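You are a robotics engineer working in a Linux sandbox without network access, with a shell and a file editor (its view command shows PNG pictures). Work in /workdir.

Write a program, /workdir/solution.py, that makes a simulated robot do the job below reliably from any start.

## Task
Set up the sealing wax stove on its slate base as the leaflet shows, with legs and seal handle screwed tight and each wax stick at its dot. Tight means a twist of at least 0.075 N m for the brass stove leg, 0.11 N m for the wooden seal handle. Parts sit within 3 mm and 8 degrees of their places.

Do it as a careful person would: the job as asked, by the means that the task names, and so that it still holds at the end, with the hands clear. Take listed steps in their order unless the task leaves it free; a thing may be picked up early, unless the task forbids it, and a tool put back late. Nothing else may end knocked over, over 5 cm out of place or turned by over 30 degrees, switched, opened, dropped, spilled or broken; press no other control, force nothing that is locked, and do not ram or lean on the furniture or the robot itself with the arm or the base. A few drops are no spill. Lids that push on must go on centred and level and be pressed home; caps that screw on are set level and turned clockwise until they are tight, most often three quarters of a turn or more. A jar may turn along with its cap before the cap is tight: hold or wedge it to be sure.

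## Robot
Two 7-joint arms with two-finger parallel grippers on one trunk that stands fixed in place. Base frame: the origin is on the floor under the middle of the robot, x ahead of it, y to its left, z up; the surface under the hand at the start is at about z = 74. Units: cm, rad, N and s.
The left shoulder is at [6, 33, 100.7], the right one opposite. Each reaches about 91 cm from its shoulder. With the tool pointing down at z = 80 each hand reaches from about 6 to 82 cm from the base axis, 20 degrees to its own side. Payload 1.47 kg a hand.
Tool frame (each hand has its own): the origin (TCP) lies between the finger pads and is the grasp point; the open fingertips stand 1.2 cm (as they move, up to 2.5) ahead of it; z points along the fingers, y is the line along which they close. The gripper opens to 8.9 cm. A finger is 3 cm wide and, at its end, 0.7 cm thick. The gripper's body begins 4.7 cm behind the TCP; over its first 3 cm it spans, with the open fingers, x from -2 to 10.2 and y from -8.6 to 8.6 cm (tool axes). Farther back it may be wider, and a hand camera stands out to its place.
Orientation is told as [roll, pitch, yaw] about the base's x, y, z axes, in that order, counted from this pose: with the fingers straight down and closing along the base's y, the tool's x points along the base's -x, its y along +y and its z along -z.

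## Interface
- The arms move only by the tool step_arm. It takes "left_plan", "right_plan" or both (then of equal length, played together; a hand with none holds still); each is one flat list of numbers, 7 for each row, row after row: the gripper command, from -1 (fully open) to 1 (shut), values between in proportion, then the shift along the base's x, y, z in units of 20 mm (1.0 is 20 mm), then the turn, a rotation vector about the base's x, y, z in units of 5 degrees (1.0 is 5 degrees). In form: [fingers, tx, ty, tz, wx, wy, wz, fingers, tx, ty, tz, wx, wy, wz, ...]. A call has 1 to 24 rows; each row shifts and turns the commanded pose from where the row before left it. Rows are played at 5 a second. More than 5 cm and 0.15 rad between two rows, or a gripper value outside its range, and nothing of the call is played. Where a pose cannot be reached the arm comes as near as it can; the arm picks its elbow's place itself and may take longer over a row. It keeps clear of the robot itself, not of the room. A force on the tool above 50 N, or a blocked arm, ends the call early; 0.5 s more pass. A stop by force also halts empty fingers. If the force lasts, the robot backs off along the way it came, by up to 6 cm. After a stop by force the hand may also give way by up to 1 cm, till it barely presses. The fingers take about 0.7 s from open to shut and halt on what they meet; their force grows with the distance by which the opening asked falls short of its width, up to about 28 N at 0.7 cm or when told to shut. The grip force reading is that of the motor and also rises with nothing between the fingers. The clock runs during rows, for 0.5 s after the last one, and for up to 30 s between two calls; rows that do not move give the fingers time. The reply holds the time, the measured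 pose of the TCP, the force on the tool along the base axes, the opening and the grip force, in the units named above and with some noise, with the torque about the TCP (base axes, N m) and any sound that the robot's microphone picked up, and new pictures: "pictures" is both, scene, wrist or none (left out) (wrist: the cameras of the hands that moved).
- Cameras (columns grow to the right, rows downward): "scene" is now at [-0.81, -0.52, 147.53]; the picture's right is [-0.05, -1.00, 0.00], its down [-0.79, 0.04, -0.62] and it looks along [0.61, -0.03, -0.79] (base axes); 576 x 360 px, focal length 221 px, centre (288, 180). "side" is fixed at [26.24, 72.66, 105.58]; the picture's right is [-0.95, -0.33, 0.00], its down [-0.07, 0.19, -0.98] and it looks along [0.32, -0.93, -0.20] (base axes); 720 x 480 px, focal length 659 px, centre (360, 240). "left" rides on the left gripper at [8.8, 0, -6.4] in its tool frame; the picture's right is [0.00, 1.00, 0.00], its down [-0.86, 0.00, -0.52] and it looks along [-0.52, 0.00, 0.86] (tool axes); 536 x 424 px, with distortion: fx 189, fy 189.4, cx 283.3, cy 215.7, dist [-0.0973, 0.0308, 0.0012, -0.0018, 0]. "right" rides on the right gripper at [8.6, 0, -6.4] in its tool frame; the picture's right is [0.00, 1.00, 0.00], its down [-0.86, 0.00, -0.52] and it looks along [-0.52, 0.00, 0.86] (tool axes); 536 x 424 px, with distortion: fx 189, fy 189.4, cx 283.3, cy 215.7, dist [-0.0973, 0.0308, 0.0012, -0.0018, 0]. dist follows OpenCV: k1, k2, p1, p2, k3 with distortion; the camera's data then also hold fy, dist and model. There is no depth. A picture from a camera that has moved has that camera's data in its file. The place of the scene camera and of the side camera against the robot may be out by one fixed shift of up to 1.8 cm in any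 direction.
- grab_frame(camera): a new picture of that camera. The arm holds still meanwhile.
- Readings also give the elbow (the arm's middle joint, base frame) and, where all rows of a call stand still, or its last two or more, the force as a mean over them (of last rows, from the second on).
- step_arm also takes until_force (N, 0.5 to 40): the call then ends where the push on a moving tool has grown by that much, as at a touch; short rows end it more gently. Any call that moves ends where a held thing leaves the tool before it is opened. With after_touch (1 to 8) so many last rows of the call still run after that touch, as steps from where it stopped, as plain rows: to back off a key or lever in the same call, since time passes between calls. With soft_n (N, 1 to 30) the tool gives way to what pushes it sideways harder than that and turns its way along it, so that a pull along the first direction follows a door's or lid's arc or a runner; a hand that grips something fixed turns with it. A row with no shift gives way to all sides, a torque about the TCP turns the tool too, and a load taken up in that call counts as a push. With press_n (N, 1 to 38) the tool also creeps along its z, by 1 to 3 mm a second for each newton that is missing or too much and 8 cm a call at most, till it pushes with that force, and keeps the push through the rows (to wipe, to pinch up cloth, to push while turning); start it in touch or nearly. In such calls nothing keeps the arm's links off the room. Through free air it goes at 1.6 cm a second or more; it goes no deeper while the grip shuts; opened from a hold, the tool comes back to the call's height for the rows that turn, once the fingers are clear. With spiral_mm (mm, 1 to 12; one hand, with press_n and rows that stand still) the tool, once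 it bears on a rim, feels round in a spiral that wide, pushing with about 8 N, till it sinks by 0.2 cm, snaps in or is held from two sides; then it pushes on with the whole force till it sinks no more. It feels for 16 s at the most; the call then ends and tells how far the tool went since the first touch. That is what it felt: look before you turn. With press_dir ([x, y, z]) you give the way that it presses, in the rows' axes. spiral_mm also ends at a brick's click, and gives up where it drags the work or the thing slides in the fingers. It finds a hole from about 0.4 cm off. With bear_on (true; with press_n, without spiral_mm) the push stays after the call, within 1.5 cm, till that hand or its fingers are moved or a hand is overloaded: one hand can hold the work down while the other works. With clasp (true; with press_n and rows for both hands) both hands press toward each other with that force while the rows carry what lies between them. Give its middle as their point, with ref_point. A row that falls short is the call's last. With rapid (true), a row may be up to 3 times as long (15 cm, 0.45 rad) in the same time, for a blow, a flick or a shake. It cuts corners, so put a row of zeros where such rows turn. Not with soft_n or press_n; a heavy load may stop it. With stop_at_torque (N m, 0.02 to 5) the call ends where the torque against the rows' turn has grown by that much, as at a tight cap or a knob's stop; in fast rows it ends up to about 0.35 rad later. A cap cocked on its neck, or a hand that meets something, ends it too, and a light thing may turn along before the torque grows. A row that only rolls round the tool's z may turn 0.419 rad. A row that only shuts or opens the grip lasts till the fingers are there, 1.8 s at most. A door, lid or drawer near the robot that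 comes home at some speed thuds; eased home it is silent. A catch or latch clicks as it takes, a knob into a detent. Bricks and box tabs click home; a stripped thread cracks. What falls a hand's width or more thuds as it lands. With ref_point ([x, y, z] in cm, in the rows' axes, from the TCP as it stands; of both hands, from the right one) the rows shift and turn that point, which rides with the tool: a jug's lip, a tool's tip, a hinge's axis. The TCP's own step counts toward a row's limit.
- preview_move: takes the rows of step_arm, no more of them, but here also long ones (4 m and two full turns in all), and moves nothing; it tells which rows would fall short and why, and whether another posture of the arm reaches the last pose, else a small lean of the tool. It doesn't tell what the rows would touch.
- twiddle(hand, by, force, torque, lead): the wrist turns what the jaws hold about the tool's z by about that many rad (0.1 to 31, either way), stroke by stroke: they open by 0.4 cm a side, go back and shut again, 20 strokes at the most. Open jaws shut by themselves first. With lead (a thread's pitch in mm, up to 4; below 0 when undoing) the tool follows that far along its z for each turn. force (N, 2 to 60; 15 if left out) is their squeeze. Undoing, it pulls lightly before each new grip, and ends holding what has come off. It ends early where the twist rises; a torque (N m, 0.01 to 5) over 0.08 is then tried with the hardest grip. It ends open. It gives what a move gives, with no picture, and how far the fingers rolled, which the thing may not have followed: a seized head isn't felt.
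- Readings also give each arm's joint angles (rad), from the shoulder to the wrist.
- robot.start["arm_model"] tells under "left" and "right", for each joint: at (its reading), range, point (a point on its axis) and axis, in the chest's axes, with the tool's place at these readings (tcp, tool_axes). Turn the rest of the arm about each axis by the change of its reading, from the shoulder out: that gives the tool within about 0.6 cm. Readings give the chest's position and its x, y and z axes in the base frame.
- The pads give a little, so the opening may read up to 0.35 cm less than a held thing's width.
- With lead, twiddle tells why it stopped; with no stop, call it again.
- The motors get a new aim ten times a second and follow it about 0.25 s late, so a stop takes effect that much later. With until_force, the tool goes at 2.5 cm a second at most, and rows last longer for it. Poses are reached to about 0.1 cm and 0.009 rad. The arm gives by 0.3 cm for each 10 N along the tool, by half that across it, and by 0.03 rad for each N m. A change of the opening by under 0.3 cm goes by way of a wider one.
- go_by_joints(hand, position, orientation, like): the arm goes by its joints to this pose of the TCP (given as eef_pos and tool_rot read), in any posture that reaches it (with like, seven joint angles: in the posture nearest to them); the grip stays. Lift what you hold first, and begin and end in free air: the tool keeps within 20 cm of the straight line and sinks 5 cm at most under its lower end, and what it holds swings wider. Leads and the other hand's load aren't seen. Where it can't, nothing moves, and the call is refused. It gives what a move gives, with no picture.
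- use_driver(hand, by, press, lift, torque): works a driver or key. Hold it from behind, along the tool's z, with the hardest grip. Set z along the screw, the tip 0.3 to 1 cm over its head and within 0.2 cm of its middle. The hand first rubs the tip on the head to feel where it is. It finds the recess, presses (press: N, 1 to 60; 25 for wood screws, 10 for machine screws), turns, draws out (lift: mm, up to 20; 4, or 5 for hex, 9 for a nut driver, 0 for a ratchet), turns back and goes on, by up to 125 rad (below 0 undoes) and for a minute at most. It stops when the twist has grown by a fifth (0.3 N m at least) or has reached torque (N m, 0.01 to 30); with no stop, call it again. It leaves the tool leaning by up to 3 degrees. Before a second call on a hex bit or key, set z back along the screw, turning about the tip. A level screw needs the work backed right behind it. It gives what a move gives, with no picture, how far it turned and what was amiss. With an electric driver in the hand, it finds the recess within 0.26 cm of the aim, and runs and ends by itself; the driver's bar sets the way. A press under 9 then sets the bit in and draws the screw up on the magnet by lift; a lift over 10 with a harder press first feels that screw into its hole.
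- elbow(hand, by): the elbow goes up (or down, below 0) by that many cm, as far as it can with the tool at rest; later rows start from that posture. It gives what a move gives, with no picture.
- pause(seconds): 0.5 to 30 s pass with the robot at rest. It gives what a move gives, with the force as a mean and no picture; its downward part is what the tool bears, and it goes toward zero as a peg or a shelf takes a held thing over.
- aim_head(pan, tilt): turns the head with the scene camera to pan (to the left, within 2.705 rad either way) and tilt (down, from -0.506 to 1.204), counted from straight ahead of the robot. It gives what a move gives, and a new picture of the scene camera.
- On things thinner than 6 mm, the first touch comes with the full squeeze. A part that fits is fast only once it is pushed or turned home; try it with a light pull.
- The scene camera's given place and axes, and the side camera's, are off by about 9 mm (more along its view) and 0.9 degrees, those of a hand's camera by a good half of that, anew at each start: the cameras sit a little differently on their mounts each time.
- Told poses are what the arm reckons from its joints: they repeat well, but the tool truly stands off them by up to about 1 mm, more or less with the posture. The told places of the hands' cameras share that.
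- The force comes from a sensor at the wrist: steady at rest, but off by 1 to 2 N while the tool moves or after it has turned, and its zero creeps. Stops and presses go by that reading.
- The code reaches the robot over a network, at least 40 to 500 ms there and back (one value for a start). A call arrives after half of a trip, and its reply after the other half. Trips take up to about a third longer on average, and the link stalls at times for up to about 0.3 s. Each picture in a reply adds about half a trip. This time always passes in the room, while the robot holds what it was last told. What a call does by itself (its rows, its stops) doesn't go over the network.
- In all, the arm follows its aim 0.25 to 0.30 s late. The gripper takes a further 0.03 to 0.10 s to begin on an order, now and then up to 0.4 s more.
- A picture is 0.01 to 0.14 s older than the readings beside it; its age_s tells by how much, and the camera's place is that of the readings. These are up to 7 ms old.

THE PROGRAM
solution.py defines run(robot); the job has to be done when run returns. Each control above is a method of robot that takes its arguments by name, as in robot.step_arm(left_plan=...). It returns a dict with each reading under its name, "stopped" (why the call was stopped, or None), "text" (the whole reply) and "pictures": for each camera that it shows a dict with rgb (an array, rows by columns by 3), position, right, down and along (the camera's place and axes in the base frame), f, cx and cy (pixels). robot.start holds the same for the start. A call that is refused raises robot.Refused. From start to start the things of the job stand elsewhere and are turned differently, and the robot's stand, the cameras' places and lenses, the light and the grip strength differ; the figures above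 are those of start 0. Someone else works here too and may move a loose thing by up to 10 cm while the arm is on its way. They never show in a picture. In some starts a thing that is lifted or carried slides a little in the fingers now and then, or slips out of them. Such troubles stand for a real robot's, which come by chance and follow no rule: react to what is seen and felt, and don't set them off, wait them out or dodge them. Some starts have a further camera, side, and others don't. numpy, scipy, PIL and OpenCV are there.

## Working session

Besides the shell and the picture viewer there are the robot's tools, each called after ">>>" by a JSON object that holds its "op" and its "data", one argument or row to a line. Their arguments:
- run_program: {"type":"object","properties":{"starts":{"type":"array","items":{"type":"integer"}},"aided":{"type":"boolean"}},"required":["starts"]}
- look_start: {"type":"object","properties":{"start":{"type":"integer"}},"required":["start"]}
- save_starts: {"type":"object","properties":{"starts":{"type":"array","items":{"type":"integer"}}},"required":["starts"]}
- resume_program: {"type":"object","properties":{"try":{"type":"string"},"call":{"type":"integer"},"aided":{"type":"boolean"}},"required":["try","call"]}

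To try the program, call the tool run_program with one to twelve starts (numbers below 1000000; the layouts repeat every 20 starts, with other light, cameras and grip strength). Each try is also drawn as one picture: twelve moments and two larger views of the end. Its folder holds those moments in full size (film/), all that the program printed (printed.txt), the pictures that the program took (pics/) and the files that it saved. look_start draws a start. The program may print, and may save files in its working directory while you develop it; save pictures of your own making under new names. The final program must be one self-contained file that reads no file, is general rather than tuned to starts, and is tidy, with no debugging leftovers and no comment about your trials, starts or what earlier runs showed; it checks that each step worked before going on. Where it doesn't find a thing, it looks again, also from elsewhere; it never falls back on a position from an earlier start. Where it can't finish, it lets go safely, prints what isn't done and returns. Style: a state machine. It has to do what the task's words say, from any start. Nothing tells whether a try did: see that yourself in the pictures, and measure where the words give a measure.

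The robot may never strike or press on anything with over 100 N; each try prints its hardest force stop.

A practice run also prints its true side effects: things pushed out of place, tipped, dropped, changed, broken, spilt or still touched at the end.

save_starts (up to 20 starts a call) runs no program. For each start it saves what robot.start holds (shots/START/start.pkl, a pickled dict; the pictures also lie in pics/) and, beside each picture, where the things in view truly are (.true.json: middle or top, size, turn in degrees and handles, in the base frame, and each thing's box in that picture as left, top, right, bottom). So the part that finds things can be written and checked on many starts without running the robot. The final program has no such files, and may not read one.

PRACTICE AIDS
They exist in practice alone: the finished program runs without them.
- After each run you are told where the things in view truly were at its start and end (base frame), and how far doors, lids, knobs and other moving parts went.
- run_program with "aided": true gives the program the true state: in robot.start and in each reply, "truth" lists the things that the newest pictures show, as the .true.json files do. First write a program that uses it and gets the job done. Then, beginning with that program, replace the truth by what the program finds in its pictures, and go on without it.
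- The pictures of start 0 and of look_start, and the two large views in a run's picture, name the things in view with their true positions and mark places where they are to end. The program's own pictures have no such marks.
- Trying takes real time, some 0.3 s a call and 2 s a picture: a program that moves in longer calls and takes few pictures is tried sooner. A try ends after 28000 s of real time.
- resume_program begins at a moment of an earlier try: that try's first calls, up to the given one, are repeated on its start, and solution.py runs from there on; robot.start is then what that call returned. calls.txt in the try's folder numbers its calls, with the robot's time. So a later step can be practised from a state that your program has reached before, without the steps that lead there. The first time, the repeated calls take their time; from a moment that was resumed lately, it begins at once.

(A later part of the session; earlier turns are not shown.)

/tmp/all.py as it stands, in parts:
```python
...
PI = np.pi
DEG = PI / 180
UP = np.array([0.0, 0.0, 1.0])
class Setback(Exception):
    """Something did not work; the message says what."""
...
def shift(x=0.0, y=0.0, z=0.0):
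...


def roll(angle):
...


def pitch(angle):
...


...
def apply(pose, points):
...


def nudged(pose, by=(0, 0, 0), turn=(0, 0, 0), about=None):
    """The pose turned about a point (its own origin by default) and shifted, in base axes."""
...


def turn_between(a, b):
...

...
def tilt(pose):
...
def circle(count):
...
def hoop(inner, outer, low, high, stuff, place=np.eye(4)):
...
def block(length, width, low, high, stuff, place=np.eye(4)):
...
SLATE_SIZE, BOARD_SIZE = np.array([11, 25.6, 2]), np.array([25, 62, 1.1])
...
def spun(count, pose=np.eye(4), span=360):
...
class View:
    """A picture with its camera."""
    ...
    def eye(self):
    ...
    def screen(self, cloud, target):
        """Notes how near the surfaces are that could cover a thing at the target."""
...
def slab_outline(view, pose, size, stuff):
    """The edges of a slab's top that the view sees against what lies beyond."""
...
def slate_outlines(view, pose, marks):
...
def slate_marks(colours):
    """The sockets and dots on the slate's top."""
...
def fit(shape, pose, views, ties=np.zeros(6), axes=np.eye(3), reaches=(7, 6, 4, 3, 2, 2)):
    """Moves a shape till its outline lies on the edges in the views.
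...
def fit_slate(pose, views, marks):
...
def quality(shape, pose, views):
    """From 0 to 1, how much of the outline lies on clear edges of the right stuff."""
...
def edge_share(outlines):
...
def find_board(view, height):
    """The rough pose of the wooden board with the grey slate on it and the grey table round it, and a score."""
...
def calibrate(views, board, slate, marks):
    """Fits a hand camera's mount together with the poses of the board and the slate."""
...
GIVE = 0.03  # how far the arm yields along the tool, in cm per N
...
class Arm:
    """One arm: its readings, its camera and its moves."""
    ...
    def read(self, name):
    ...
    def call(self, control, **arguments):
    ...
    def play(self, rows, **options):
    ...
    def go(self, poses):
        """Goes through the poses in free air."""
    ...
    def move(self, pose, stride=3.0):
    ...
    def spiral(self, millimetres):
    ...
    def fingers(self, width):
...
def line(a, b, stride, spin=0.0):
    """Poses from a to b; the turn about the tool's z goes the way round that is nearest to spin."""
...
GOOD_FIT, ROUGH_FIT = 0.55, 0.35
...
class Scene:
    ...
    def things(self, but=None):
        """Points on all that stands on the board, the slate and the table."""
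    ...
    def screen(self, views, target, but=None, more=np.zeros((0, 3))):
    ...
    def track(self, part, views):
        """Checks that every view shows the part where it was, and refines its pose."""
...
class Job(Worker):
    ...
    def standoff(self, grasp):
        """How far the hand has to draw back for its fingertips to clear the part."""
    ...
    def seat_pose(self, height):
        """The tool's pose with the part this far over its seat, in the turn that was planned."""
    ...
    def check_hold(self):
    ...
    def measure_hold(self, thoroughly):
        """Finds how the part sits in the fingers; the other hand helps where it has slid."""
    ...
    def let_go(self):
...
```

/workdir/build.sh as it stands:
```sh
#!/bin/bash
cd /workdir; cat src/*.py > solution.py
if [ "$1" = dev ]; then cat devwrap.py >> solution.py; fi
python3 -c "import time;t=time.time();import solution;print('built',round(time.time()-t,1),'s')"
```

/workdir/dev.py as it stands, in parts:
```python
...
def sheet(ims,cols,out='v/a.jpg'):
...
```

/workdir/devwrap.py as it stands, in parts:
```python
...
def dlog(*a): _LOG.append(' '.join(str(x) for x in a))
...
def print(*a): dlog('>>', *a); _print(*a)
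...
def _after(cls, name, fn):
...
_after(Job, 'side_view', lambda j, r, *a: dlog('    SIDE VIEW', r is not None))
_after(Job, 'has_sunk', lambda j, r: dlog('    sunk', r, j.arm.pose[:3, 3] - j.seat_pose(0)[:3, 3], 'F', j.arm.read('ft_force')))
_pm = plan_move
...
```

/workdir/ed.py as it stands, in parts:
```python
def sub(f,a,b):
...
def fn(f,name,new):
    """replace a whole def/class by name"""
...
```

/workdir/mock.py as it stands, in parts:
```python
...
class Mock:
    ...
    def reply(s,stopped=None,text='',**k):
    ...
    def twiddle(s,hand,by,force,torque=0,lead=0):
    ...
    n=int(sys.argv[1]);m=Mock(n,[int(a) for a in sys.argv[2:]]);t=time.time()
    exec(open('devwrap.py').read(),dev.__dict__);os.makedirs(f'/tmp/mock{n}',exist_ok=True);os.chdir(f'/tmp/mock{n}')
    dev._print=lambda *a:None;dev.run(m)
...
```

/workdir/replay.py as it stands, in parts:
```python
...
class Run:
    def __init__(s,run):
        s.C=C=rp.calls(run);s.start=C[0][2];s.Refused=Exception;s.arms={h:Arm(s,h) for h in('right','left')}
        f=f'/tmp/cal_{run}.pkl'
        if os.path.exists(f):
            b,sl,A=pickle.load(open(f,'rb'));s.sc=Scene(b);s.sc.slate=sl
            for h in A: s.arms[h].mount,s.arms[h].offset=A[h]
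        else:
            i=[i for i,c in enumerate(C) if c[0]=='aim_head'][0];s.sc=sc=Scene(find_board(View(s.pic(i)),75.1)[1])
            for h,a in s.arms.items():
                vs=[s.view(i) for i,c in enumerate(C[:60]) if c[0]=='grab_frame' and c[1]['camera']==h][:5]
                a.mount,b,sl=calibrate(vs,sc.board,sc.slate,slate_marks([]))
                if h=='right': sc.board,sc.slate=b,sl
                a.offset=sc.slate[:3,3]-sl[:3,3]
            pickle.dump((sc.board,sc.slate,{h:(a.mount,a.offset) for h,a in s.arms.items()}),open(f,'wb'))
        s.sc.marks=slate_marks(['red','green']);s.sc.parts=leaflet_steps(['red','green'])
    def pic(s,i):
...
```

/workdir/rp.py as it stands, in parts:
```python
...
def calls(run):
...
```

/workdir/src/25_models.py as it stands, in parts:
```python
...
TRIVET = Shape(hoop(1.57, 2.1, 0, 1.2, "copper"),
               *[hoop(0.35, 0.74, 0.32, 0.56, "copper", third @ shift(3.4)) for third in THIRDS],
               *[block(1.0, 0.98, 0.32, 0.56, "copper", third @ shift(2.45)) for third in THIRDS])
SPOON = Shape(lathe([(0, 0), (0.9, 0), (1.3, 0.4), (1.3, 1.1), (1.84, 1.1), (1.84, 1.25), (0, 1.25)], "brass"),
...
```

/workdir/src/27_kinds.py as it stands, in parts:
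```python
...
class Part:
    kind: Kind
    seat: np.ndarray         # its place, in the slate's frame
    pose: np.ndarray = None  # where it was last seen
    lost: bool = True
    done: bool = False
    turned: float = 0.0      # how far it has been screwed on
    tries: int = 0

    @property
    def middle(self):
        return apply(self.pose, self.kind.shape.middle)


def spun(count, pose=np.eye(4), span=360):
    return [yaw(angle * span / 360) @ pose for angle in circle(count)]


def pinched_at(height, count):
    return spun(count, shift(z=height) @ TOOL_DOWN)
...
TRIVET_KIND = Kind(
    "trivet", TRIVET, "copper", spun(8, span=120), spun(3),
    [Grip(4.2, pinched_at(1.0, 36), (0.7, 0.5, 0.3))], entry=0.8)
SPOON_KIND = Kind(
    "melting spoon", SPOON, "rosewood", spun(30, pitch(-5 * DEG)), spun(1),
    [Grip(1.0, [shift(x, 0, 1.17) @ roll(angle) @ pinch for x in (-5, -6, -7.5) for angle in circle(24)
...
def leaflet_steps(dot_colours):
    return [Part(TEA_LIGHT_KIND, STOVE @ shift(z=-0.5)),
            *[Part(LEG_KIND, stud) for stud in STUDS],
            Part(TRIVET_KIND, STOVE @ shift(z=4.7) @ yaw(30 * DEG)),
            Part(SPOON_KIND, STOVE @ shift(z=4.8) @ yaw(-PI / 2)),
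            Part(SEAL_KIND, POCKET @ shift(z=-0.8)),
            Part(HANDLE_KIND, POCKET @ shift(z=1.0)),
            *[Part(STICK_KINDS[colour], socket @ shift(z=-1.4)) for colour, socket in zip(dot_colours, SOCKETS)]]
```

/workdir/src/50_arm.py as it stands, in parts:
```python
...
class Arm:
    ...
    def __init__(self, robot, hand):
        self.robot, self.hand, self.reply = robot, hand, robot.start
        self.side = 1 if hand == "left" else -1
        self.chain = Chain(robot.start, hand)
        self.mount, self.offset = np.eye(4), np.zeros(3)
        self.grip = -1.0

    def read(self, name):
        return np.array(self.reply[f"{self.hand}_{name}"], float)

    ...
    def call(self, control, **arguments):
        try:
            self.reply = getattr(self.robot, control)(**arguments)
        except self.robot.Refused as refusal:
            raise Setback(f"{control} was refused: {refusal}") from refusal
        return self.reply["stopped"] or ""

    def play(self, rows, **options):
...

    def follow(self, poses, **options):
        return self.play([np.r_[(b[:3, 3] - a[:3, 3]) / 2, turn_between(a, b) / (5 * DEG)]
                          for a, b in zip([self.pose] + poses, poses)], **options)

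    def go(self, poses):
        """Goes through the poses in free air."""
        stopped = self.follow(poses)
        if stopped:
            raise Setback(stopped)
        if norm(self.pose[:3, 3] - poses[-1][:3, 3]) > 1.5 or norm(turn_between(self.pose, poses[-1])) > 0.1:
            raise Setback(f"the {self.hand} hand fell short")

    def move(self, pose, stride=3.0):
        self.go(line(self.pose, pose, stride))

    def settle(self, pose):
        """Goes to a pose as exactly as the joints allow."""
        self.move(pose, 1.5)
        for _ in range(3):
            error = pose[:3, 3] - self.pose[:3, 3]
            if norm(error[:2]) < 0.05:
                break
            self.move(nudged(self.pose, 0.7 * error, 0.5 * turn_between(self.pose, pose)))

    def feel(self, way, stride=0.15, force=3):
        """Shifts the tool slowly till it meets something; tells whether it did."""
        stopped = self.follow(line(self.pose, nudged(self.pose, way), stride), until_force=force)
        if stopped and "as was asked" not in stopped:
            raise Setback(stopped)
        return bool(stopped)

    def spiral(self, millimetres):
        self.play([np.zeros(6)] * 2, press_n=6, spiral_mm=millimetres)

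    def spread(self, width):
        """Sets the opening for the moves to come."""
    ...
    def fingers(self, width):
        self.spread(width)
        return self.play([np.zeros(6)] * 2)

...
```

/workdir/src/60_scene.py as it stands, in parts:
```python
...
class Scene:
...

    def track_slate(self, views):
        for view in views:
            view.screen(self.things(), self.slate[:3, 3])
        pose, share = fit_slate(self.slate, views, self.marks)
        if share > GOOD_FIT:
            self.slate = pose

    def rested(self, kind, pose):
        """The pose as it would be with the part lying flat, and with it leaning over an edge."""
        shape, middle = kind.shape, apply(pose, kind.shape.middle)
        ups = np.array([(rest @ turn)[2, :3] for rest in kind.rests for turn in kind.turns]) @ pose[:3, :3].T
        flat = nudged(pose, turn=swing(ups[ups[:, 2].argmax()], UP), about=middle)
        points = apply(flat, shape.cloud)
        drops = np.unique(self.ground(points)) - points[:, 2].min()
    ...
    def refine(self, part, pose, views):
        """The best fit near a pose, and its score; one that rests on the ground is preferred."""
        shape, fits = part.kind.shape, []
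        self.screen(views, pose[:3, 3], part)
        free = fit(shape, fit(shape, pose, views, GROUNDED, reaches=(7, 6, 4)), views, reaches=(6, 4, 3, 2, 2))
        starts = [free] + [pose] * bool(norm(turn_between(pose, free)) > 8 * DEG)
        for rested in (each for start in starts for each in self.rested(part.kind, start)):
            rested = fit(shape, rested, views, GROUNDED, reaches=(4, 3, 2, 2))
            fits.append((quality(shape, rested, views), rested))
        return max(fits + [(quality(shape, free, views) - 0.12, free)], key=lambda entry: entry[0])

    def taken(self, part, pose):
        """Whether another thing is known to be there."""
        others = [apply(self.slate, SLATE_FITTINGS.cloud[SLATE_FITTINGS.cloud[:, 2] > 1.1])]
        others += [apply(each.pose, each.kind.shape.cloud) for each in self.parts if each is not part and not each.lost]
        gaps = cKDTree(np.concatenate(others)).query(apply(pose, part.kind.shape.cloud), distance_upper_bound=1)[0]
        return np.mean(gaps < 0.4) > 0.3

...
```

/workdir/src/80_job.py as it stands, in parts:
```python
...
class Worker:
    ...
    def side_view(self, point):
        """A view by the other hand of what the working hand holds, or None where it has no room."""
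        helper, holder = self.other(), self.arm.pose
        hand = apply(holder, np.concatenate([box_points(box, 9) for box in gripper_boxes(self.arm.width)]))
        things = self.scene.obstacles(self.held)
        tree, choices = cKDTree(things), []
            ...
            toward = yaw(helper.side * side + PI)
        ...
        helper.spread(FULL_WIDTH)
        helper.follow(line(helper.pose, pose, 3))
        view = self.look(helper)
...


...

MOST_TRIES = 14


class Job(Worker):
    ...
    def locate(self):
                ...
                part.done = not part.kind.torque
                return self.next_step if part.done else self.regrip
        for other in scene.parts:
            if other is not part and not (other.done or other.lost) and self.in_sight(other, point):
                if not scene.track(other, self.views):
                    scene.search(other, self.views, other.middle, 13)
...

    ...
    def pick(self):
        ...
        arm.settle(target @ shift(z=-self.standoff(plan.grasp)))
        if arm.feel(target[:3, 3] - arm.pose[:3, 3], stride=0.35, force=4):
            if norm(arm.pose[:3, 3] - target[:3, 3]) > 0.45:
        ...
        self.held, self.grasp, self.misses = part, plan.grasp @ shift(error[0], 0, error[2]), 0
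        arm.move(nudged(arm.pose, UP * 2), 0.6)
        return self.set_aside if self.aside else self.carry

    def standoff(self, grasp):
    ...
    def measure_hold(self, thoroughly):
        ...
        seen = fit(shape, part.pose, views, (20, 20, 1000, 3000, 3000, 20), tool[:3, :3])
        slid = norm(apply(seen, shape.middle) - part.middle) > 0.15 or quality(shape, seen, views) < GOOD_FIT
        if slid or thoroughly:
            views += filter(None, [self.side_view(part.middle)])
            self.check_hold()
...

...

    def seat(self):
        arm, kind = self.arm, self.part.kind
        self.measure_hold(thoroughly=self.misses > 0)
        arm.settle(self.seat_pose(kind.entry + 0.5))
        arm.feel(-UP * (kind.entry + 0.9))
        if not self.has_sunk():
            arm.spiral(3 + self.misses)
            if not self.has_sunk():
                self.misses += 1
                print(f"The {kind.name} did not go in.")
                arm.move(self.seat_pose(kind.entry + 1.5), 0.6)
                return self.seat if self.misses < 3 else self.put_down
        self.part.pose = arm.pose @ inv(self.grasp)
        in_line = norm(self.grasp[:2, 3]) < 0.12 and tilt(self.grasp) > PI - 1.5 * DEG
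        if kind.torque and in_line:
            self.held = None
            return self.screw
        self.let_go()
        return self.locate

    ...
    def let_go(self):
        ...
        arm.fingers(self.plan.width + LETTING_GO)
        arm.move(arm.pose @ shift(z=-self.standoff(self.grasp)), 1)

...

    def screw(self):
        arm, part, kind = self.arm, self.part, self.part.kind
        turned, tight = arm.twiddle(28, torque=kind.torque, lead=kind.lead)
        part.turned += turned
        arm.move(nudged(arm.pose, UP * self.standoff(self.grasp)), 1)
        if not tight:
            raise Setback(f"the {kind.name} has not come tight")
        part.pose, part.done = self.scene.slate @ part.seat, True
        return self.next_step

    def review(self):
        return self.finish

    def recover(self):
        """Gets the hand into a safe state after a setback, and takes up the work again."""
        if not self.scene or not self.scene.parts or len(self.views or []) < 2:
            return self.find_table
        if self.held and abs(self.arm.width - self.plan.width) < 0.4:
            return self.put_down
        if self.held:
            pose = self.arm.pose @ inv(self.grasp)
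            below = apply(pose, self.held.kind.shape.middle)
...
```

```bash
cd /workdir && python3 - <<'EOF'
from ed import *
sub('25','hoop(0.35, 0.74, 0.32, 0.56,','hoop(0.39, 0.74, 0, 0.42,')
sub('25','block(1.0, 0.98, 0.32, 0.56,','block(1.0, 0.94, 0, 0.4,')
sub('27','STOVE @ shift(z=4.7)','STOVE @ shift(z=5.0)')
sub('27','STOVE @ shift(z=4.8)','STOVE @ shift(z=5.1)')
sub('27','"copper", spun(8, span=120), spun(3)','"copper", spun(8, span=120) + spun(8, roll(PI), 120), spun(3)')
sub('27','spun(30, pitch(-5 * DEG)), spun(1)','spun(30, pitch(-5 * DEG)) + spun(30, roll(PI)), spun(1)')
# ---- arm
sub('50','''        self.grip = -1.0

''','''        self.grip = -1.0
        self.lag = np.eye(4)  # from the measured pose to the commanded one

''')
sub('50','''    @property
    def width(self):''','''    @property
    def aim(self):
        return self.pose @ self.lag

    @aim.setter
    def aim(self, pose):
        self.lag = inv(self.pose) @ pose

    @property
    def width(self):''')
sub('50','''        return self.reply["stopped"] or ""
''','''        self.aim = self.pose
        return self.reply["stopped"] or ""
''')
fn('50','play','')
fn('50','follow','''
    def follow(self, poses, **options):
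        """Goes through the poses; tells why it was stopped, if it was."""
        for first in range(0, len(poses), 24):
            batch = poses[first:first + 24]
            rows = [np.r_[self.grip, (b[:3, 3] - a[:3, 3]) / 2, turn_between(a, b) / (5 * DEG)]
                    for a, b in zip([self.aim] + batch, batch)]
            stopped = self.call("step_arm", **{f"{self.hand}_plan": np.ravel(rows).tolist()}, **options)
            if stopped:
                return stopped
            if "press_n" not in options and "now the measured one" not in self.reply["text"]:
                self.aim = batch[-1]
        return ""
''')
sub('50','self.go(line(self.pose, pose, stride))','self.go(line(self.aim, pose, stride))')
fn('50','settle','''
    def settle(self, pose):
        """Goes to a pose as exactly as the joints allow."""
        self.move(pose, 1.5)
        if norm(pose[:2, 3] - self.pose[:2, 3]) > 0.11:
            self.aim = nudged(self.aim, 0.6 * (self.pose[:3, 3] - pose[:3, 3]))
            self.move(pose)
''')
fn('50','feel','''
    def feel(self, way, stride=0.15, force=3):
        """Shifts the tool slowly till it meets something; tells whether it did."""
        start = self.aim
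        stopped = self.follow(line(start, nudged(start, way), stride), until_force=force)
        if stopped and "as was asked" not in stopped:
            raise Setback(stopped)
        if stopped:
            self.aim = nudged(start, way * (way @ (self.pose - start)[:3, 3]) / (way @ way))
        return bool(stopped)
''')
sub('50','self.play([np.zeros(6)] * 2, press_n=6, spiral_mm=millimetres)','self.follow([self.aim] * 2, press_n=6, spiral_mm=millimetres)')
sub('50','return self.play([np.zeros(6)] * 2)','self.follow([self.aim] * 2)')
sub('50','''            raise Setback(stopped)
        return True
''','''            raise Setback(stopped)
        self.aim = pose
        return True
''')
sub('80','helper.follow(line(helper.pose, pose, 3))','helper.follow(line(helper.aim, pose, 3))')
# ---- scene
sub('60','''        return max(fits + [(quality(shape, free, views) - 0.12, free)], key=lambda entry: entry[0])
''','''        fits.append((quality(shape, free, views), free))
        return max(fits, key=lambda entry: entry[0] - 0.12 * (entry[1] is free))
''')
sub('60','''        return np.mean(gaps < 0.4) > 0.3''','''        return np.mean(gaps < 0.3) > 0.4''')
fn('60','track_slate','''
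    def track_slate(self, views):
        """Follows the slate, which lies loose, with all that is on it; tells whether the views show it."""
        for view in views:
            view.screen(self.things(), self.slate[:3, 3])
        pose, share = fit_slate(self.slate, views, self.marks)
        if share > GOOD_FIT:
            for part in self.parts:
                if part.done:
                    part.pose = pose @ inv(self.slate) @ part.pose
            self.slate = pose
        return share > GOOD_FIT
''')
# ---- job
sub('80','''        if arm.feel(target[:3, 3] - arm.pose[:3, 3], stride=0.35, force=4):''','''        if arm.feel(target[:3, 3] - arm.aim[:3, 3], stride=0.35, force=4):''')
sub('80','''        arm.move(nudged(arm.pose, UP * 2), 0.6)
        return self.set_aside if self.aside else self.carry
''','''        stuck = arm.feel(UP * 2, stride=0.5, force=9)
        if stuck or abs(arm.width - plan.width) > 0.3:
            arm.feel(target[:3, 3] - arm.aim[:3, 3])
            self.let_go()
            part.pose = target @ inv(plan.grasp)
            raise Setback(f"the {kind.name} did not come up with the fingers")
        return self.set_aside if self.aside else self.carry
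''')
sub('80','''        slid = norm(apply(seen, shape.middle) - part.middle) > 0.15 or quality(shape, seen, views) < GOOD_FIT
        if slid or thoroughly:
''','''        sagged = fit(shape, part.pose, views, (300, 20, 5, 3000, 3000, 20), tool[:3, :3])
        slide = max(norm(apply(pose, shape.middle) - part.middle) for pose in (seen, sagged))
        if thoroughly or slide > 0.18 or quality(shape, seen, views) < GOOD_FIT:
''')
fn('80','seat','''
    def seat(self):
        arm, kind = self.arm, self.part.kind
        self.measure_hold(thoroughly=self.misses > 0)
        arm.settle(self.seat_pose(kind.entry + 0.5))
        if not self.insert():
            self.misses += 1
            print(f"The {kind.name} did not go in.")
            arm.move(self.seat_pose(kind.entry + 1.5), 0.6)
            return self.seat if self.misses < 3 else self.put_down
        self.part.pose = arm.pose @ inv(self.grasp)
        in_line = norm(self.grasp[:2, 3]) < 0.12 and tilt(self.grasp) > PI - 1.5 * DEG
        if kind.torque and in_line:
            self.held = None
            return self.screw
        self.let_go()
        return self.locate
''')
fn('80','has_sunk','''
    def insert(self):
        """Lowers the part till it bears, and feels for the seat if it is on the rim; tells whether it went in."""
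        arm, kind = self.arm, self.part.kind
        travel = kind.entry - kind.proud
        for force in (3, 5):
            arm.feel(-UP * (self.height() + 0.4), force=force)
            touch = self.height()
            if touch < kind.proud + 0.4 * travel:
                return True
        arm.spiral(3 + self.misses)
        return self.height() < max(touch - 0.55 * travel, kind.proud + 0.4 * travel)

    def height(self):
        """Takes any push off the held part, and tells how high it is over its seat."""
        self.check_hold()
        push = self.arm.read("ft_force")[2]
        if push > 3:
            self.arm.move(nudged(self.arm.pose, UP * GIVE * push))
        return self.arm.pose[2, 3] - self.seat_pose(0)[2, 3]
''')
sub('devwrap.py','''_after(Job, 'has_sunk', lambda j, r: dlog('    sunk', r, j.arm.pose''','''_after(Job, 'insert', lambda j, r: dlog('    sunk', r, [n for n, k, _ in j.robot.calls[-4:] for n in [k.get('until_force')] if n], j.arm.pose''')
fn('80','screw','''
    def screw(self):
        """Turns the part down its thread till it is tight; one that binds early is backed off and started anew."""
        arm, part, kind = self.arm, self.part, self.part.kind
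        began = part.turned
        for _ in range(6):
            turned, tight = arm.twiddle(THREAD_TURN + 4, torque=kind.torque, lead=kind.lead)
            part.turned += turned
            part.done = tight and (part.turned > THREAD_TURN - 6 or part.backed_off)
            if part.done or arm.width < 0.3 or part.turned > began + THREAD_TURN + 10:
                break
            if tight:
                arm.twiddle(-part.turned - 2, lead=-kind.lead)
                part.turned, part.backed_off = 0.0, True
        arm.fingers(kind.grips[0].width + 1)
        arm.move(nudged(arm.aim, UP * self.standoff(self.grasp)), 1)
        if not part.done:
            raise Setback(f"the {kind.name} has not come tight")
        part.pose = self.scene.slate @ part.seat
        return self.next_step
''')
sub('27','''    tries: int = 0
''','''    backed_off: bool = False
    tries: int = 0
''')
sub('80','MOST_TRIES = 14\n','MOST_TRIES = 10\nTHREAD_TURN = 18  # from where a thread takes to where it is tight\n')
sub('80','''                return self.next_step if part.done else self.regrip
''','''                return self.next_step if part.done else self.regrip
            if part.turned > 3 and scene.track(part, self.views) and norm(part.middle - point) < 0.6:
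                return self.regrip
''')
sub('80','arm.move(arm.pose @ shift(z=-self.standoff(self.grasp)), 1)','arm.move(arm.aim @ shift(z=-self.standoff(self.grasp)), 1)')
EOF
(python3 mock.py 0 & python3 mock.py 9; wait); ./build.sh dev
```

```text
['9'] sim 685s real 41s bad []
['0'] sim 742s real 44s bad [] 
    6x MOCK HIT things left -0.04 
built 0.6 s
```

>>> {"op": "run_program", "data": {
  "starts": [1,4,7,8,12,17],
  "aided": true
}}

```text
start 1: the program ran to its end; ended at 885 s after 452 calls; force stops 0; side effects: none; picture: runs/010_start1/film.png
truly, at the start (base frame, cm): unlit tea light middle [37.8, 2.0, 75.8], turned 168.0 degrees; copper trivet middle [38.2, 18.4, 74.6], turned -27.0 degrees; melting spoon middle [54.9, -45.6, 75.3], turned 101.0 degrees; square brass seal middle [26.0, -37.2, 75.3], turned 33.0 degrees; red wax stick middle [48.2, -35.0, 78.8], turned -90.0 degrees; green wax stick middle [48.2, -42.0, 78.8], turned -90.0 degrees; brass stove leg middle [50.7, 0.5, 78.0], turned -90.0 degrees; brass stove leg middle [50.7, 5.5, 78.0], turned -90.0 degrees; brass stove leg middle [50.7, 10.5, 78.0], turned -90.0 degrees; wooden seal handle middle [39.2, -46.8, 78.4], turned -144.0 degrees; slate stove base middle [47.7, -17.0, 79.4], turned -90.0 degrees; wax stove board middle [42.2, -17.0, 75.3], turned -90.0 degrees; wax stove leaflet middle [69.2, -17.0, 87.3], turned -90.0 degrees
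truly, at the end (base frame, cm): unlit tea light middle [37.8, 2.0, 75.8], turned 168.0 degrees; copper trivet middle [38.2, 18.4, 74.6], turned -27.0 degrees; melting spoon middle [54.9, -45.6, 75.3], turned 101.0 degrees; square brass seal middle [26.0, -37.2, 75.3], turned 33.0 degrees; red wax stick middle [48.2, -35.0, 78.8], turned -90.0 degrees; green wax stick middle [48.2, -42.0, 78.8], turned -90.0 degrees; brass stove leg middle [50.7, 0.5, 78.0], turned -90.0 degrees; brass stove leg middle [50.7, 5.5, 78.0], turned -90.0 degrees; brass stove leg middle [50.7, 10.5, 78.0], turned -90.0 degrees; wooden seal handle middle [39.2, -46.8, 78.4], turned -144.0 degrees
Setback: the right camera does not show the slate clearly.
Setback: the right camera does not show the slate clearly.
Setback: the right camera does not show the slate clearly.
Setback: the right camera does not show the slate clearly.
Setback: the right camera does not show the slate clearly.
Setback: the right camera does not show the slate clearly.
Setback: the right camera does not show the slate clearly.
Setback: the right camera does not show the slate clearly.
Setback: the right camera does not show the slate clearly.
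Setback: the right camera does not show the slate clearly.
Setback: the right camera does not show the slate clearly.
Setback: the right camera does not show the slate clearly.
Setback: the right camera does not show the slate clearly.
Setback: the right camera does not show the slate clearly.
Setback: the right camera does not show the slate clearly.
Setback: the right camera does not show the slate clearly.
Setback: the right camera does not show the slate clearly.
Setback: the right camera does not show the slate clearly.
Setback: the right camera does not show the slate clearly.
Setback: the right camera does not show the slate clearly.
Setback: the right camera does not show the slate clearly.
Setback: the right camera does not show the slate clearly.
Setback: the right camera does not show the slate clearly.
Setback: the right camera does not show the slate clearly.
Setback: the right camera does not show the slate clearly.
Setback: the right camera does not show the slate clearly.
Setback: the right camera does not show the slate clearly.
Setback: the right camera does not show the slate clearly.
Setback: the right camera does not show the slate clearly.
Setback: the right camera does not show the slate clearly.
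Not done: the whole stove.

start 4: the program ran to its end; ended at 980 s after 393 calls; force stops 1, the hardest at 50 N; side effects: none; picture: runs/010_start4/film.png
truly, at the start (base frame, cm): unlit tea light middle [32.6, -6.7, 74.7], turned -76.0 degrees; copper trivet middle [49.1, 18.9, 75.7], turned -26.0 degrees; melting spoon middle [59.3, -29.1, 75.6], turned 97.0 degrees; square brass seal middle [40.0, -15.0, 76.4], turned -107.0 degrees; red wax stick middle [53.2, -20.0, 78.8], turned -90.0 degrees; green wax stick middle [53.2, -27.0, 78.8], turned -90.0 degrees; brass stove leg middle [55.7, 15.5, 78.0], turned -90.0 degrees; brass stove leg middle [55.7, 20.5, 78.0], turned -90.0 degrees; brass stove leg middle [55.7, 25.5, 78.0], turned -90.0 degrees; wooden seal handle middle [36.3, -26.7, 78.4], turned -49.0 degrees; slate stove base middle [52.7, -2.0, 79.4], turned -90.0 degrees; wax stove board middle [47.2, -2.0, 75.3], turned -90.0 degrees; wax stove leaflet middle [74.2, -2.0, 87.3], turned -90.0 degrees
truly, at the end (base frame, cm): unlit tea light middle [52.4, 0.8, 77.3], turned -103.0 degrees; copper trivet middle [52.3, -0.2, 82.7], turned -91.0 degrees; melting spoon middle [52.4, 4.5, 83.1], turned -91.0 degrees; square brass seal middle [52.2, -7.9, 77.6], turned -89.0 degrees; red wax stick middle [55.2, -13.3, 79.4], turned -92.0 degrees; green wax stick middle [49.2, -13.3, 79.4], turned -88.0 degrees; brass stove leg middle [55.3, 2.3, 80.0], turned -100.0 degrees; brass stove leg middle [52.3, -2.7, 80.0], turned -116.0 degrees; brass stove leg middle [49.4, 2.4, 80.0], turned 110.0 degrees; wooden seal handle middle [52.2, -7.9, 81.5], turned -32.0 degrees
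Setback: stopped in row 10 (left hand): the held thing left the tool; the commanded pose is now the measured one.
The stove leg is not where it was; looking over the table.
The stove leg is not where it was; looking over the table.
Setback: stopped in row 3 (left hand): the force on the tool passed its limit at 50 N (the readings are from after the stop); the commanded pose is now the measured one.
Setback: stopped in row 4 (right hand): the held thing left the tool; the commanded pose is now the measured one.
The stove is set up.

start 7: the program ran to its end; ended at 974 s after 404 calls; force stops 0; side effects: none; picture: runs/010_start7/film.png
truly, at the start (base frame, cm): unlit tea light middle [48.5, 16.9, 75.4], turned 119.0 degrees; copper trivet middle [79.4, 21.8, 74.6], turned -11.0 degrees; melting spoon middle [54.7, -7.1, 76.4], turned -90.0 degrees; square brass seal middle [63.1, -23.3, 76.4], turned 2.0 degrees; red wax stick middle [68.2, -25.0, 78.8], turned -90.0 degrees; green wax stick middle [68.2, -32.0, 78.8], turned -90.0 degrees; brass stove leg middle [70.7, 10.5, 78.0], turned -90.0 degrees; brass stove leg middle [70.7, 15.5, 78.0], turned -90.0 degrees; brass stove leg middle [70.7, 20.5, 78.0], turned -90.0 degrees; wooden seal handle middle [65.4, -28.8, 78.4], turned -172.0 degrees
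truly, at the end (base frame, cm): unlit tea light middle [67.7, -4.2, 77.3], turned 91.0 degrees; copper trivet middle [67.7, -5.1, 82.7], turned -90.0 degrees; melting spoon middle [67.7, -0.2, 83.1], turned -90.0 degrees; square brass seal middle [67.7, -12.7, 77.6], turned 2.0 degrees; red wax stick middle [70.7, -18.1, 79.4], turned -90.0 degrees; green wax stick middle [64.7, -18.1, 79.4], turned -91.0 degrees; brass stove leg middle [70.6, -2.4, 80.0], turned -119.0 degrees; brass stove leg middle [64.7, -2.4, 80.0], turned -105.0 degrees; brass stove leg middle [67.7, -7.5, 80.0], turned 60.0 degrees; wooden seal handle middle [67.7, -12.7, 81.5], turned -155.0 degrees
The stove leg is not where it was; looking over the table.
Setback: the stove leg has slipped out of the fingers.
Setback: stopped in row 3 (right hand): the held thing left the tool; the commanded pose is now the measured one.
The stove is set up.

start 8: the program ran to its end; ended at 919 s after 328 calls; force stops 0; side effects: none; picture: runs/010_start8/film.png
truly, at the start (base frame, cm): unlit tea light middle [68.8, 37.8, 74.7], turned 94.0 degrees; copper trivet middle [51.8, 4.0, 75.7], turned 21.0 degrees; melting spoon middle [52.8, -7.7, 75.7], turned 144.0 degrees; square brass seal middle [61.2, -19.9, 76.4], turned 115.0 degrees; red wax stick middle [68.2, -15.0, 78.8], turned -90.0 degrees; green wax stick middle [68.2, -22.0, 78.8], turned -90.0 degrees; brass stove leg middle [70.7, 20.5, 78.0], turned -90.0 degrees; brass stove leg middle [70.7, 25.5, 78.0], turned -90.0 degrees; brass stove leg middle [70.7, 30.5, 78.0], turned -90.0 degrees; wooden seal handle middle [55.8, -31.5, 75.1], turned 168.0 degrees; wax stove board middle [62.2, 3.0, 75.3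], turned -90.0 degrees; slate stove base middle [67.7, 3.0, 79.4], turned -90.0 degrees
truly, at the end (base frame, cm): unlit tea light middle [67.5, 5.8, 77.3], turned 64.0 degrees; copper trivet middle [68.3, 6.3, 82.7], turned 30.0 degrees; melting spoon middle [67.6, 9.8, 83.1], turned -90.0 degrees; square brass seal middle [67.6, -2.8, 77.6], turned 92.0 degrees; red wax stick middle [70.7, -8.2, 79.4], turned -87.0 degrees; green wax stick middle [64.7, -8.2, 79.4], turned -91.0 degrees; brass stove leg middle [70.5, 7.5, 80.0], turned -105.0 degrees; brass stove leg middle [67.6, 2.4, 80.0], turned -102.0 degrees; brass stove leg middle [64.6, 7.5, 80.0], turned -105.0 degrees; wooden seal handle middle [67.6, -2.8, 81.5], turned -92.0 degrees
The stove is set up.

start 12: the program ran to its end; ended at 919 s after 317 calls; force stops 0; side effects: none; picture: runs/010_start12/film.png
truly, at the start (base frame, cm): unlit tea light middle [48.5, 14.8, 75.8], turned -21.0 degrees; copper trivet middle [56.6, 36.8, 75.1], turned 142.0 degrees; melting spoon middle [46.7, -28.5, 74.7], turned 164.0 degrees; square brass seal middle [53.2, -17.6, 76.4], turned -152.0 degrees; red wax stick middle [63.2, -15.0, 78.8], turned -90.0 degrees; green wax stick middle [63.2, -22.0, 78.8], turned -90.0 degrees; brass stove leg middle [65.7, 20.5, 78.0], turned -90.0 degrees; brass stove leg middle [65.7, 25.5, 78.0], turned -90.0 degrees; brass stove leg middle [65.7, 30.5, 78.0], turned -90.0 degrees; wooden seal handle middle [56.6, -24.7, 78.4], turned -88.0 degrees; wax stove board middle [57.2, 3.0, 75.3], turned -90.0 degrees; slate stove base middle [62.7, 3.0, 79.4], turned -90.0 degrees
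truly, at the end (base frame, cm): unlit tea light middle [62.7, 5.8, 77.3], turned -21.0 degrees; copper trivet middle [61.9, 6.3, 82.7], turned 150.0 degrees; melting spoon middle [62.7, 9.8, 83.1], turned -90.0 degrees; square brass seal middle [62.7, -2.8, 77.6], turned -178.0 degrees; red wax stick middle [65.7, -8.2, 79.4], turned -90.0 degrees; green wax stick middle [59.7, -8.2, 79.4], turned -91.0 degrees; brass stove leg middle [65.6, 7.5, 80.0], turned -105.0 degrees; brass stove leg middle [62.7, 2.4, 80.0], turned -104.0 degrees; brass stove leg middle [59.8, 7.5, 80.0], turned -120.0 degrees; wooden seal handle middle [62.7, -2.8, 81.5], turned -67.0 degrees
The stove is set up.

start 17: the program ran to its end; ended at 719 s after 279 calls; force stops 0; side effects: none; picture: runs/010_start17/film.png
truly, at the start (base frame, cm): unlit tea light middle [27.3, 11.9, 74.7], turned 57.0 degrees; copper trivet middle [61.1, 26.1, 74.6], turned 58.0 degrees; melting spoon middle [54.5, -33.5, 74.8], turned 67.0 degrees; square brass seal middle [27.3, -17.8, 75.3], turned 60.0 degrees; red wax stick middle [48.2, -20.0, 78.8], turned -90.0 degrees; green wax stick middle [48.2, -27.0, 78.8], turned -90.0 degrees; brass stove leg middle [50.7, 15.5, 78.0], turned -90.0 degrees; brass stove leg middle [50.7, 20.5, 78.0], turned -90.0 degrees; brass stove leg middle [50.7, 25.5, 78.0], turned -90.0 degrees; wooden seal handle middle [33.5, -22.3, 78.4], turned 150.0 degrees; wax stove leaflet middle [69.2, -2.0, 87.3], turned -90.0 degrees; slate stove base middle [47.7, -2.0, 79.4], turned -90.0 degrees; wax stove board middle [42.2, -2.0, 75.3], turned -90.0 degrees
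truly, at the end (base frame, cm): unlit tea light middle [47.6, 0.8, 77.3], turned 42.0 degrees; copper trivet middle [48.4, 1.3, 82.7], turned 30.0 degrees; melting spoon middle [47.7, 4.8, 83.1], turned -90.0 degrees; square brass seal middle [47.6, -7.8, 77.6], turned 2.0 degrees; red wax stick middle [50.6, -13.2, 79.4], turned -91.0 degrees; green wax stick middle [44.6, -13.2, 79.4], turned -90.0 degrees; brass stove leg middle [50.5, 2.5, 80.0], turned -104.0 degrees; brass stove leg middle [47.6, -2.6, 80.0], turned -115.0 degrees; brass stove leg middle [44.6, 2.5, 80.0], turned -115.0 degrees; wooden seal handle middle [47.6, -7.8, 81.5], turned 174.0 degrees
The stove is set up.
```

```bash
cd /workdir; cat > lg.sh <<'EOF'
#!/bin/bash
# lg.sh run pattern before after
grep -B$3 -A$4 -E "$2" runs/$1/log.txt | sed -e 's/ true tilt / \//; s/step_arm //; s/the [a-z]* tool went since the first touch/went/; s/stopped in row [0-9]* ([a-z]* hand): //; s/  */ /g; s/ slate \[.*//; s/ cpu=[0-9]*//' | cut -c1-170
EOF
chmod +x lg.sh; ./lg.sh 010_start4 "left the tool\.|not where|Setback" 5 6
```

```text
 search stove leg True [0.97 0.97] at [55.74 25.52 78. ] tilt 0.0 err [0.04 0.02 0. ] /0
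[104] t=329 pick stove leg
 plan left cost 0.01 tcp [0. 0. 5.5] lean 0 slant 0 open 2.8 twist -1.5>-1.4 0.1s
 track stove leg True [0.96 0.97 0.96] at [55.73 25.52 78. ] tilt 0.0 err [0.03 0.02 0. ] /0
 #113 heard: thud / the held thing left the tool
>> Setback: the held thing left the tool; the commanded pose is now the measured one.
[113] t=344 recover stove leg
[114] t=346 locate stove leg
 seated stove leg False [0.07 0.07] off seat [0.5 1.72 0. ] at [50.33 4.16 80. ] tilt 0.2 err [-0.37 -2.54 2.2 ] /89
 search stove leg False [0.07 0.07] at [50.33 4.16 80. ] tilt 0.2 err [-0.37 -2.54 2.2 ] /89
 search stove leg False [0.07 0.07] at [50.33 4.16 80. ] tilt 0.2 err [-0.37 -2.54 2.2 ] /89
>> The stove leg is not where it was; looking over the table.
[119] t=354 survey stove leg
 track melting spoon False [0. 0. 0.38 0.79] at [ 59.28 -29.12 75.75] tilt 5.0 err [-0.12 -0.02 0.15] /6 dyaw -1.5
 stove leg at [50.45 6.04 77.83] tilt 90.0 err [-0.25 -0.66 0.03] /89
 trivet at [48.26 20.15 75.69] tilt 0.0 err [-0.01 0.04 -0.01] /0 dyaw 0.4
 melting spoon at [ 59.34 -29.19 75.75] tilt 5.0 err [-0.06 -0.09 0.15] /6 dyaw -0.5
 seal at [ 40.03 -15. 76.4 ] tilt 0.0 err [0.03 0. 0. ] /0 dyaw -0.2
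--
 red wax stick at [ 53.24 -20.03 78.85] tilt 0.0 err [ 0.04 -0.03 0.05] /0 dyaw -10.4
 green wax stick at [ 53.18 -27. 78.85] tilt 0.0 err [-0.02 0. 0.05] /0 dyaw 6.9
[128] t=368 locate stove leg
 search stove leg False [0.48 0.42] at [50.45 6.04 77.83] tilt 90.0 err [-0.25 -0.66 0.03] /89
 search stove leg False [0.48 0.42] at [50.45 6.04 77.83] tilt 90.0 err [-0.25 -0.66 0.03] /89
>> The stove leg is not where it was; looking over the table.
[133] t=383 survey stove leg
 stove leg at [50.78 6.71 77.83] tilt 90.0 err [0.08 0.01 0.03] /89
 trivet at [48.29 20.16 75.69] tilt 0.0 err [ 0.02 0.05 -0.01] /0 dyaw 0.5
 melting spoon at [ 59.34 -29.15 75.75] tilt 5.0 err [-0.06 -0.05 0.15] /6 dyaw -0.4
 seal at [ 39.96 -14.99 76.4 ] tilt 0.0 err [-0.04 0.01 0. ] /0 dyaw 0.7
 seal handle at [ 36.25 -26.68 78.45] tilt 0.0 err [-0.05 0.02 0.05] /0
--
 track stove leg True [0.75 0.81 0.76] at [50.76 6.74 77.83] tilt 90.0 err [0.06 0.04 0.03] /89
[154] t=427 set_aside stove leg
 SIDE VIEW True
 hold: vs plan [-0.06 0.04 -0.03] [ -0.14 -22.78 -1.28] at [39.26 11.99 80.49] tilt 22.7 err [ 0.16 -0.01 -0.21] /36
 #164 left hand out of reach, approached as far as the arm can: row 3 (row 3: the arm would meet the robot's body; short by 0.7 cm and 0.105 rad) / the force on the tool 
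>> Setback: the force on the tool passed its limit at 50 N (the readings are from after the stop); the commanded pose is now the measured one.
[164] t=446 recover stove leg
[164] t=446 put_down stove leg
[170] t=454 locate stove leg
 search stove leg True [0.83 0.92] at [41.65 12.65 75.84] tilt 90.0 err [ 0.05 -0.05 0.04] /89
[176] t=466 pick stove leg
 plan left cost 5.09 tcp [-2.32 0. 4.52] lean 60 slant 30 open 2.8 twist -0.7>-1.4 0.2s
--
 search melting spoon True [0.85 0.78] at [ 60.02 -29.06 75.36] tilt 10.9 err [0.02 0.04 0.06] /12 dyaw 0.5
[250] t=653 pick melting spoon
 plan right cost 1.30 tcp [-4.69 -0.57 3.31] lean 17 slant 13 open 2.4 twist 1.3>-0.9 0.4s
 track melting spoon True [0.84 0.78 0.69] at [ 60.02 -29.05 75.37] tilt 10.9 err [0.02 0.05 0.07] /12 dyaw 0.4
 #258 the held thing left the tool
>> Setback: the held thing left the tool; the commanded pose is now the measured one.
[258] t=666 recover melting spoon
[259] t=668 locate melting spoon
 search melting spoon True [0.81 0.92] at [ 58.84 -28.7 75.6 ] tilt 9.0 err [-0.06 0. -0. ] /7 dyaw 0.1
[265] t=679 pick melting spoon
 plan right cost 1.09 tcp [-4.71 0. 3.24] lean 8 slant 6 open 2.4 twist 1.3>-0.9 0.3s
 track melting spoon True [0.79 0.93 0.71] at [ 58.83 -28.69 75.6 ] tilt 9.0 err [-0.07 0.01 -0. ] /7 dyaw 0.1
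```

```bash
cd /workdir && cat > d10.py <<'EOF'
from replay import *
R=Run.__new__(Run);s=R;s.C=C=rp.calls('010_start1');s.start=C[0][2];s.arms={h:Arm(s,h) for h in('right','left')}
i=[i for i,c in enumerate(C) if c[0]=='aim_head'][0];sco,b=find_board(View(s.pic(i)),75.1);s.sc=sc=Scene(b);print(sco,b[:3,3],b[1,0])
vs=[s.view(i) for i,c in enumerate(C[:60]) if c[0]=='grab_frame'][:5]
m,b,sl=calibrate(vs,sc.board,sc.slate,slate_marks([]));print(m[:3,3],turn_between(np.eye(4),m)/DEG,b[:3,3],sl[:3,3],sl[1,0])
mk=slate_marks(['red','green']);print(fit_slate(sl,vs,mk)[1],[[round(edge_share([o]),2) for o in slate_outlines(v,sl,mk)] for v in vs])
ims=[]
for v in vs[1:]:
    im=np.clip(v.rgb,0,255).astype(np.uint8)
    for o in slate_outlines(v,sl,mk)+[slab_outline(v,b,BOARD_SIZE,'wood')]:
        for q in o.pixels: cv2.circle(im,(int(q[0]*16),int(q[1]*16)),8,(0,60,255),-1,cv2.LINE_AA,4)
    ims.append(im[::-1,::-1][60:])
sheet(ims,2)
EOF
python3 d10.py
```

```text
0.721767246723175 [ 45.58 -15.84  75.1 ] -0.026176948307873153
[ 0.54  2.38 -4.11] [-0.58 -3.06  6.  ] [ 45.63 -16.5   79.52] [ 51.09 -17.13  81.52] -0.11697427560175601
0.27791147297088326 [[0.66, 0.82], [0.27, 0.04], [0.23, 0.05], [0.4, 0.06], [0.26, 0.05]]
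```

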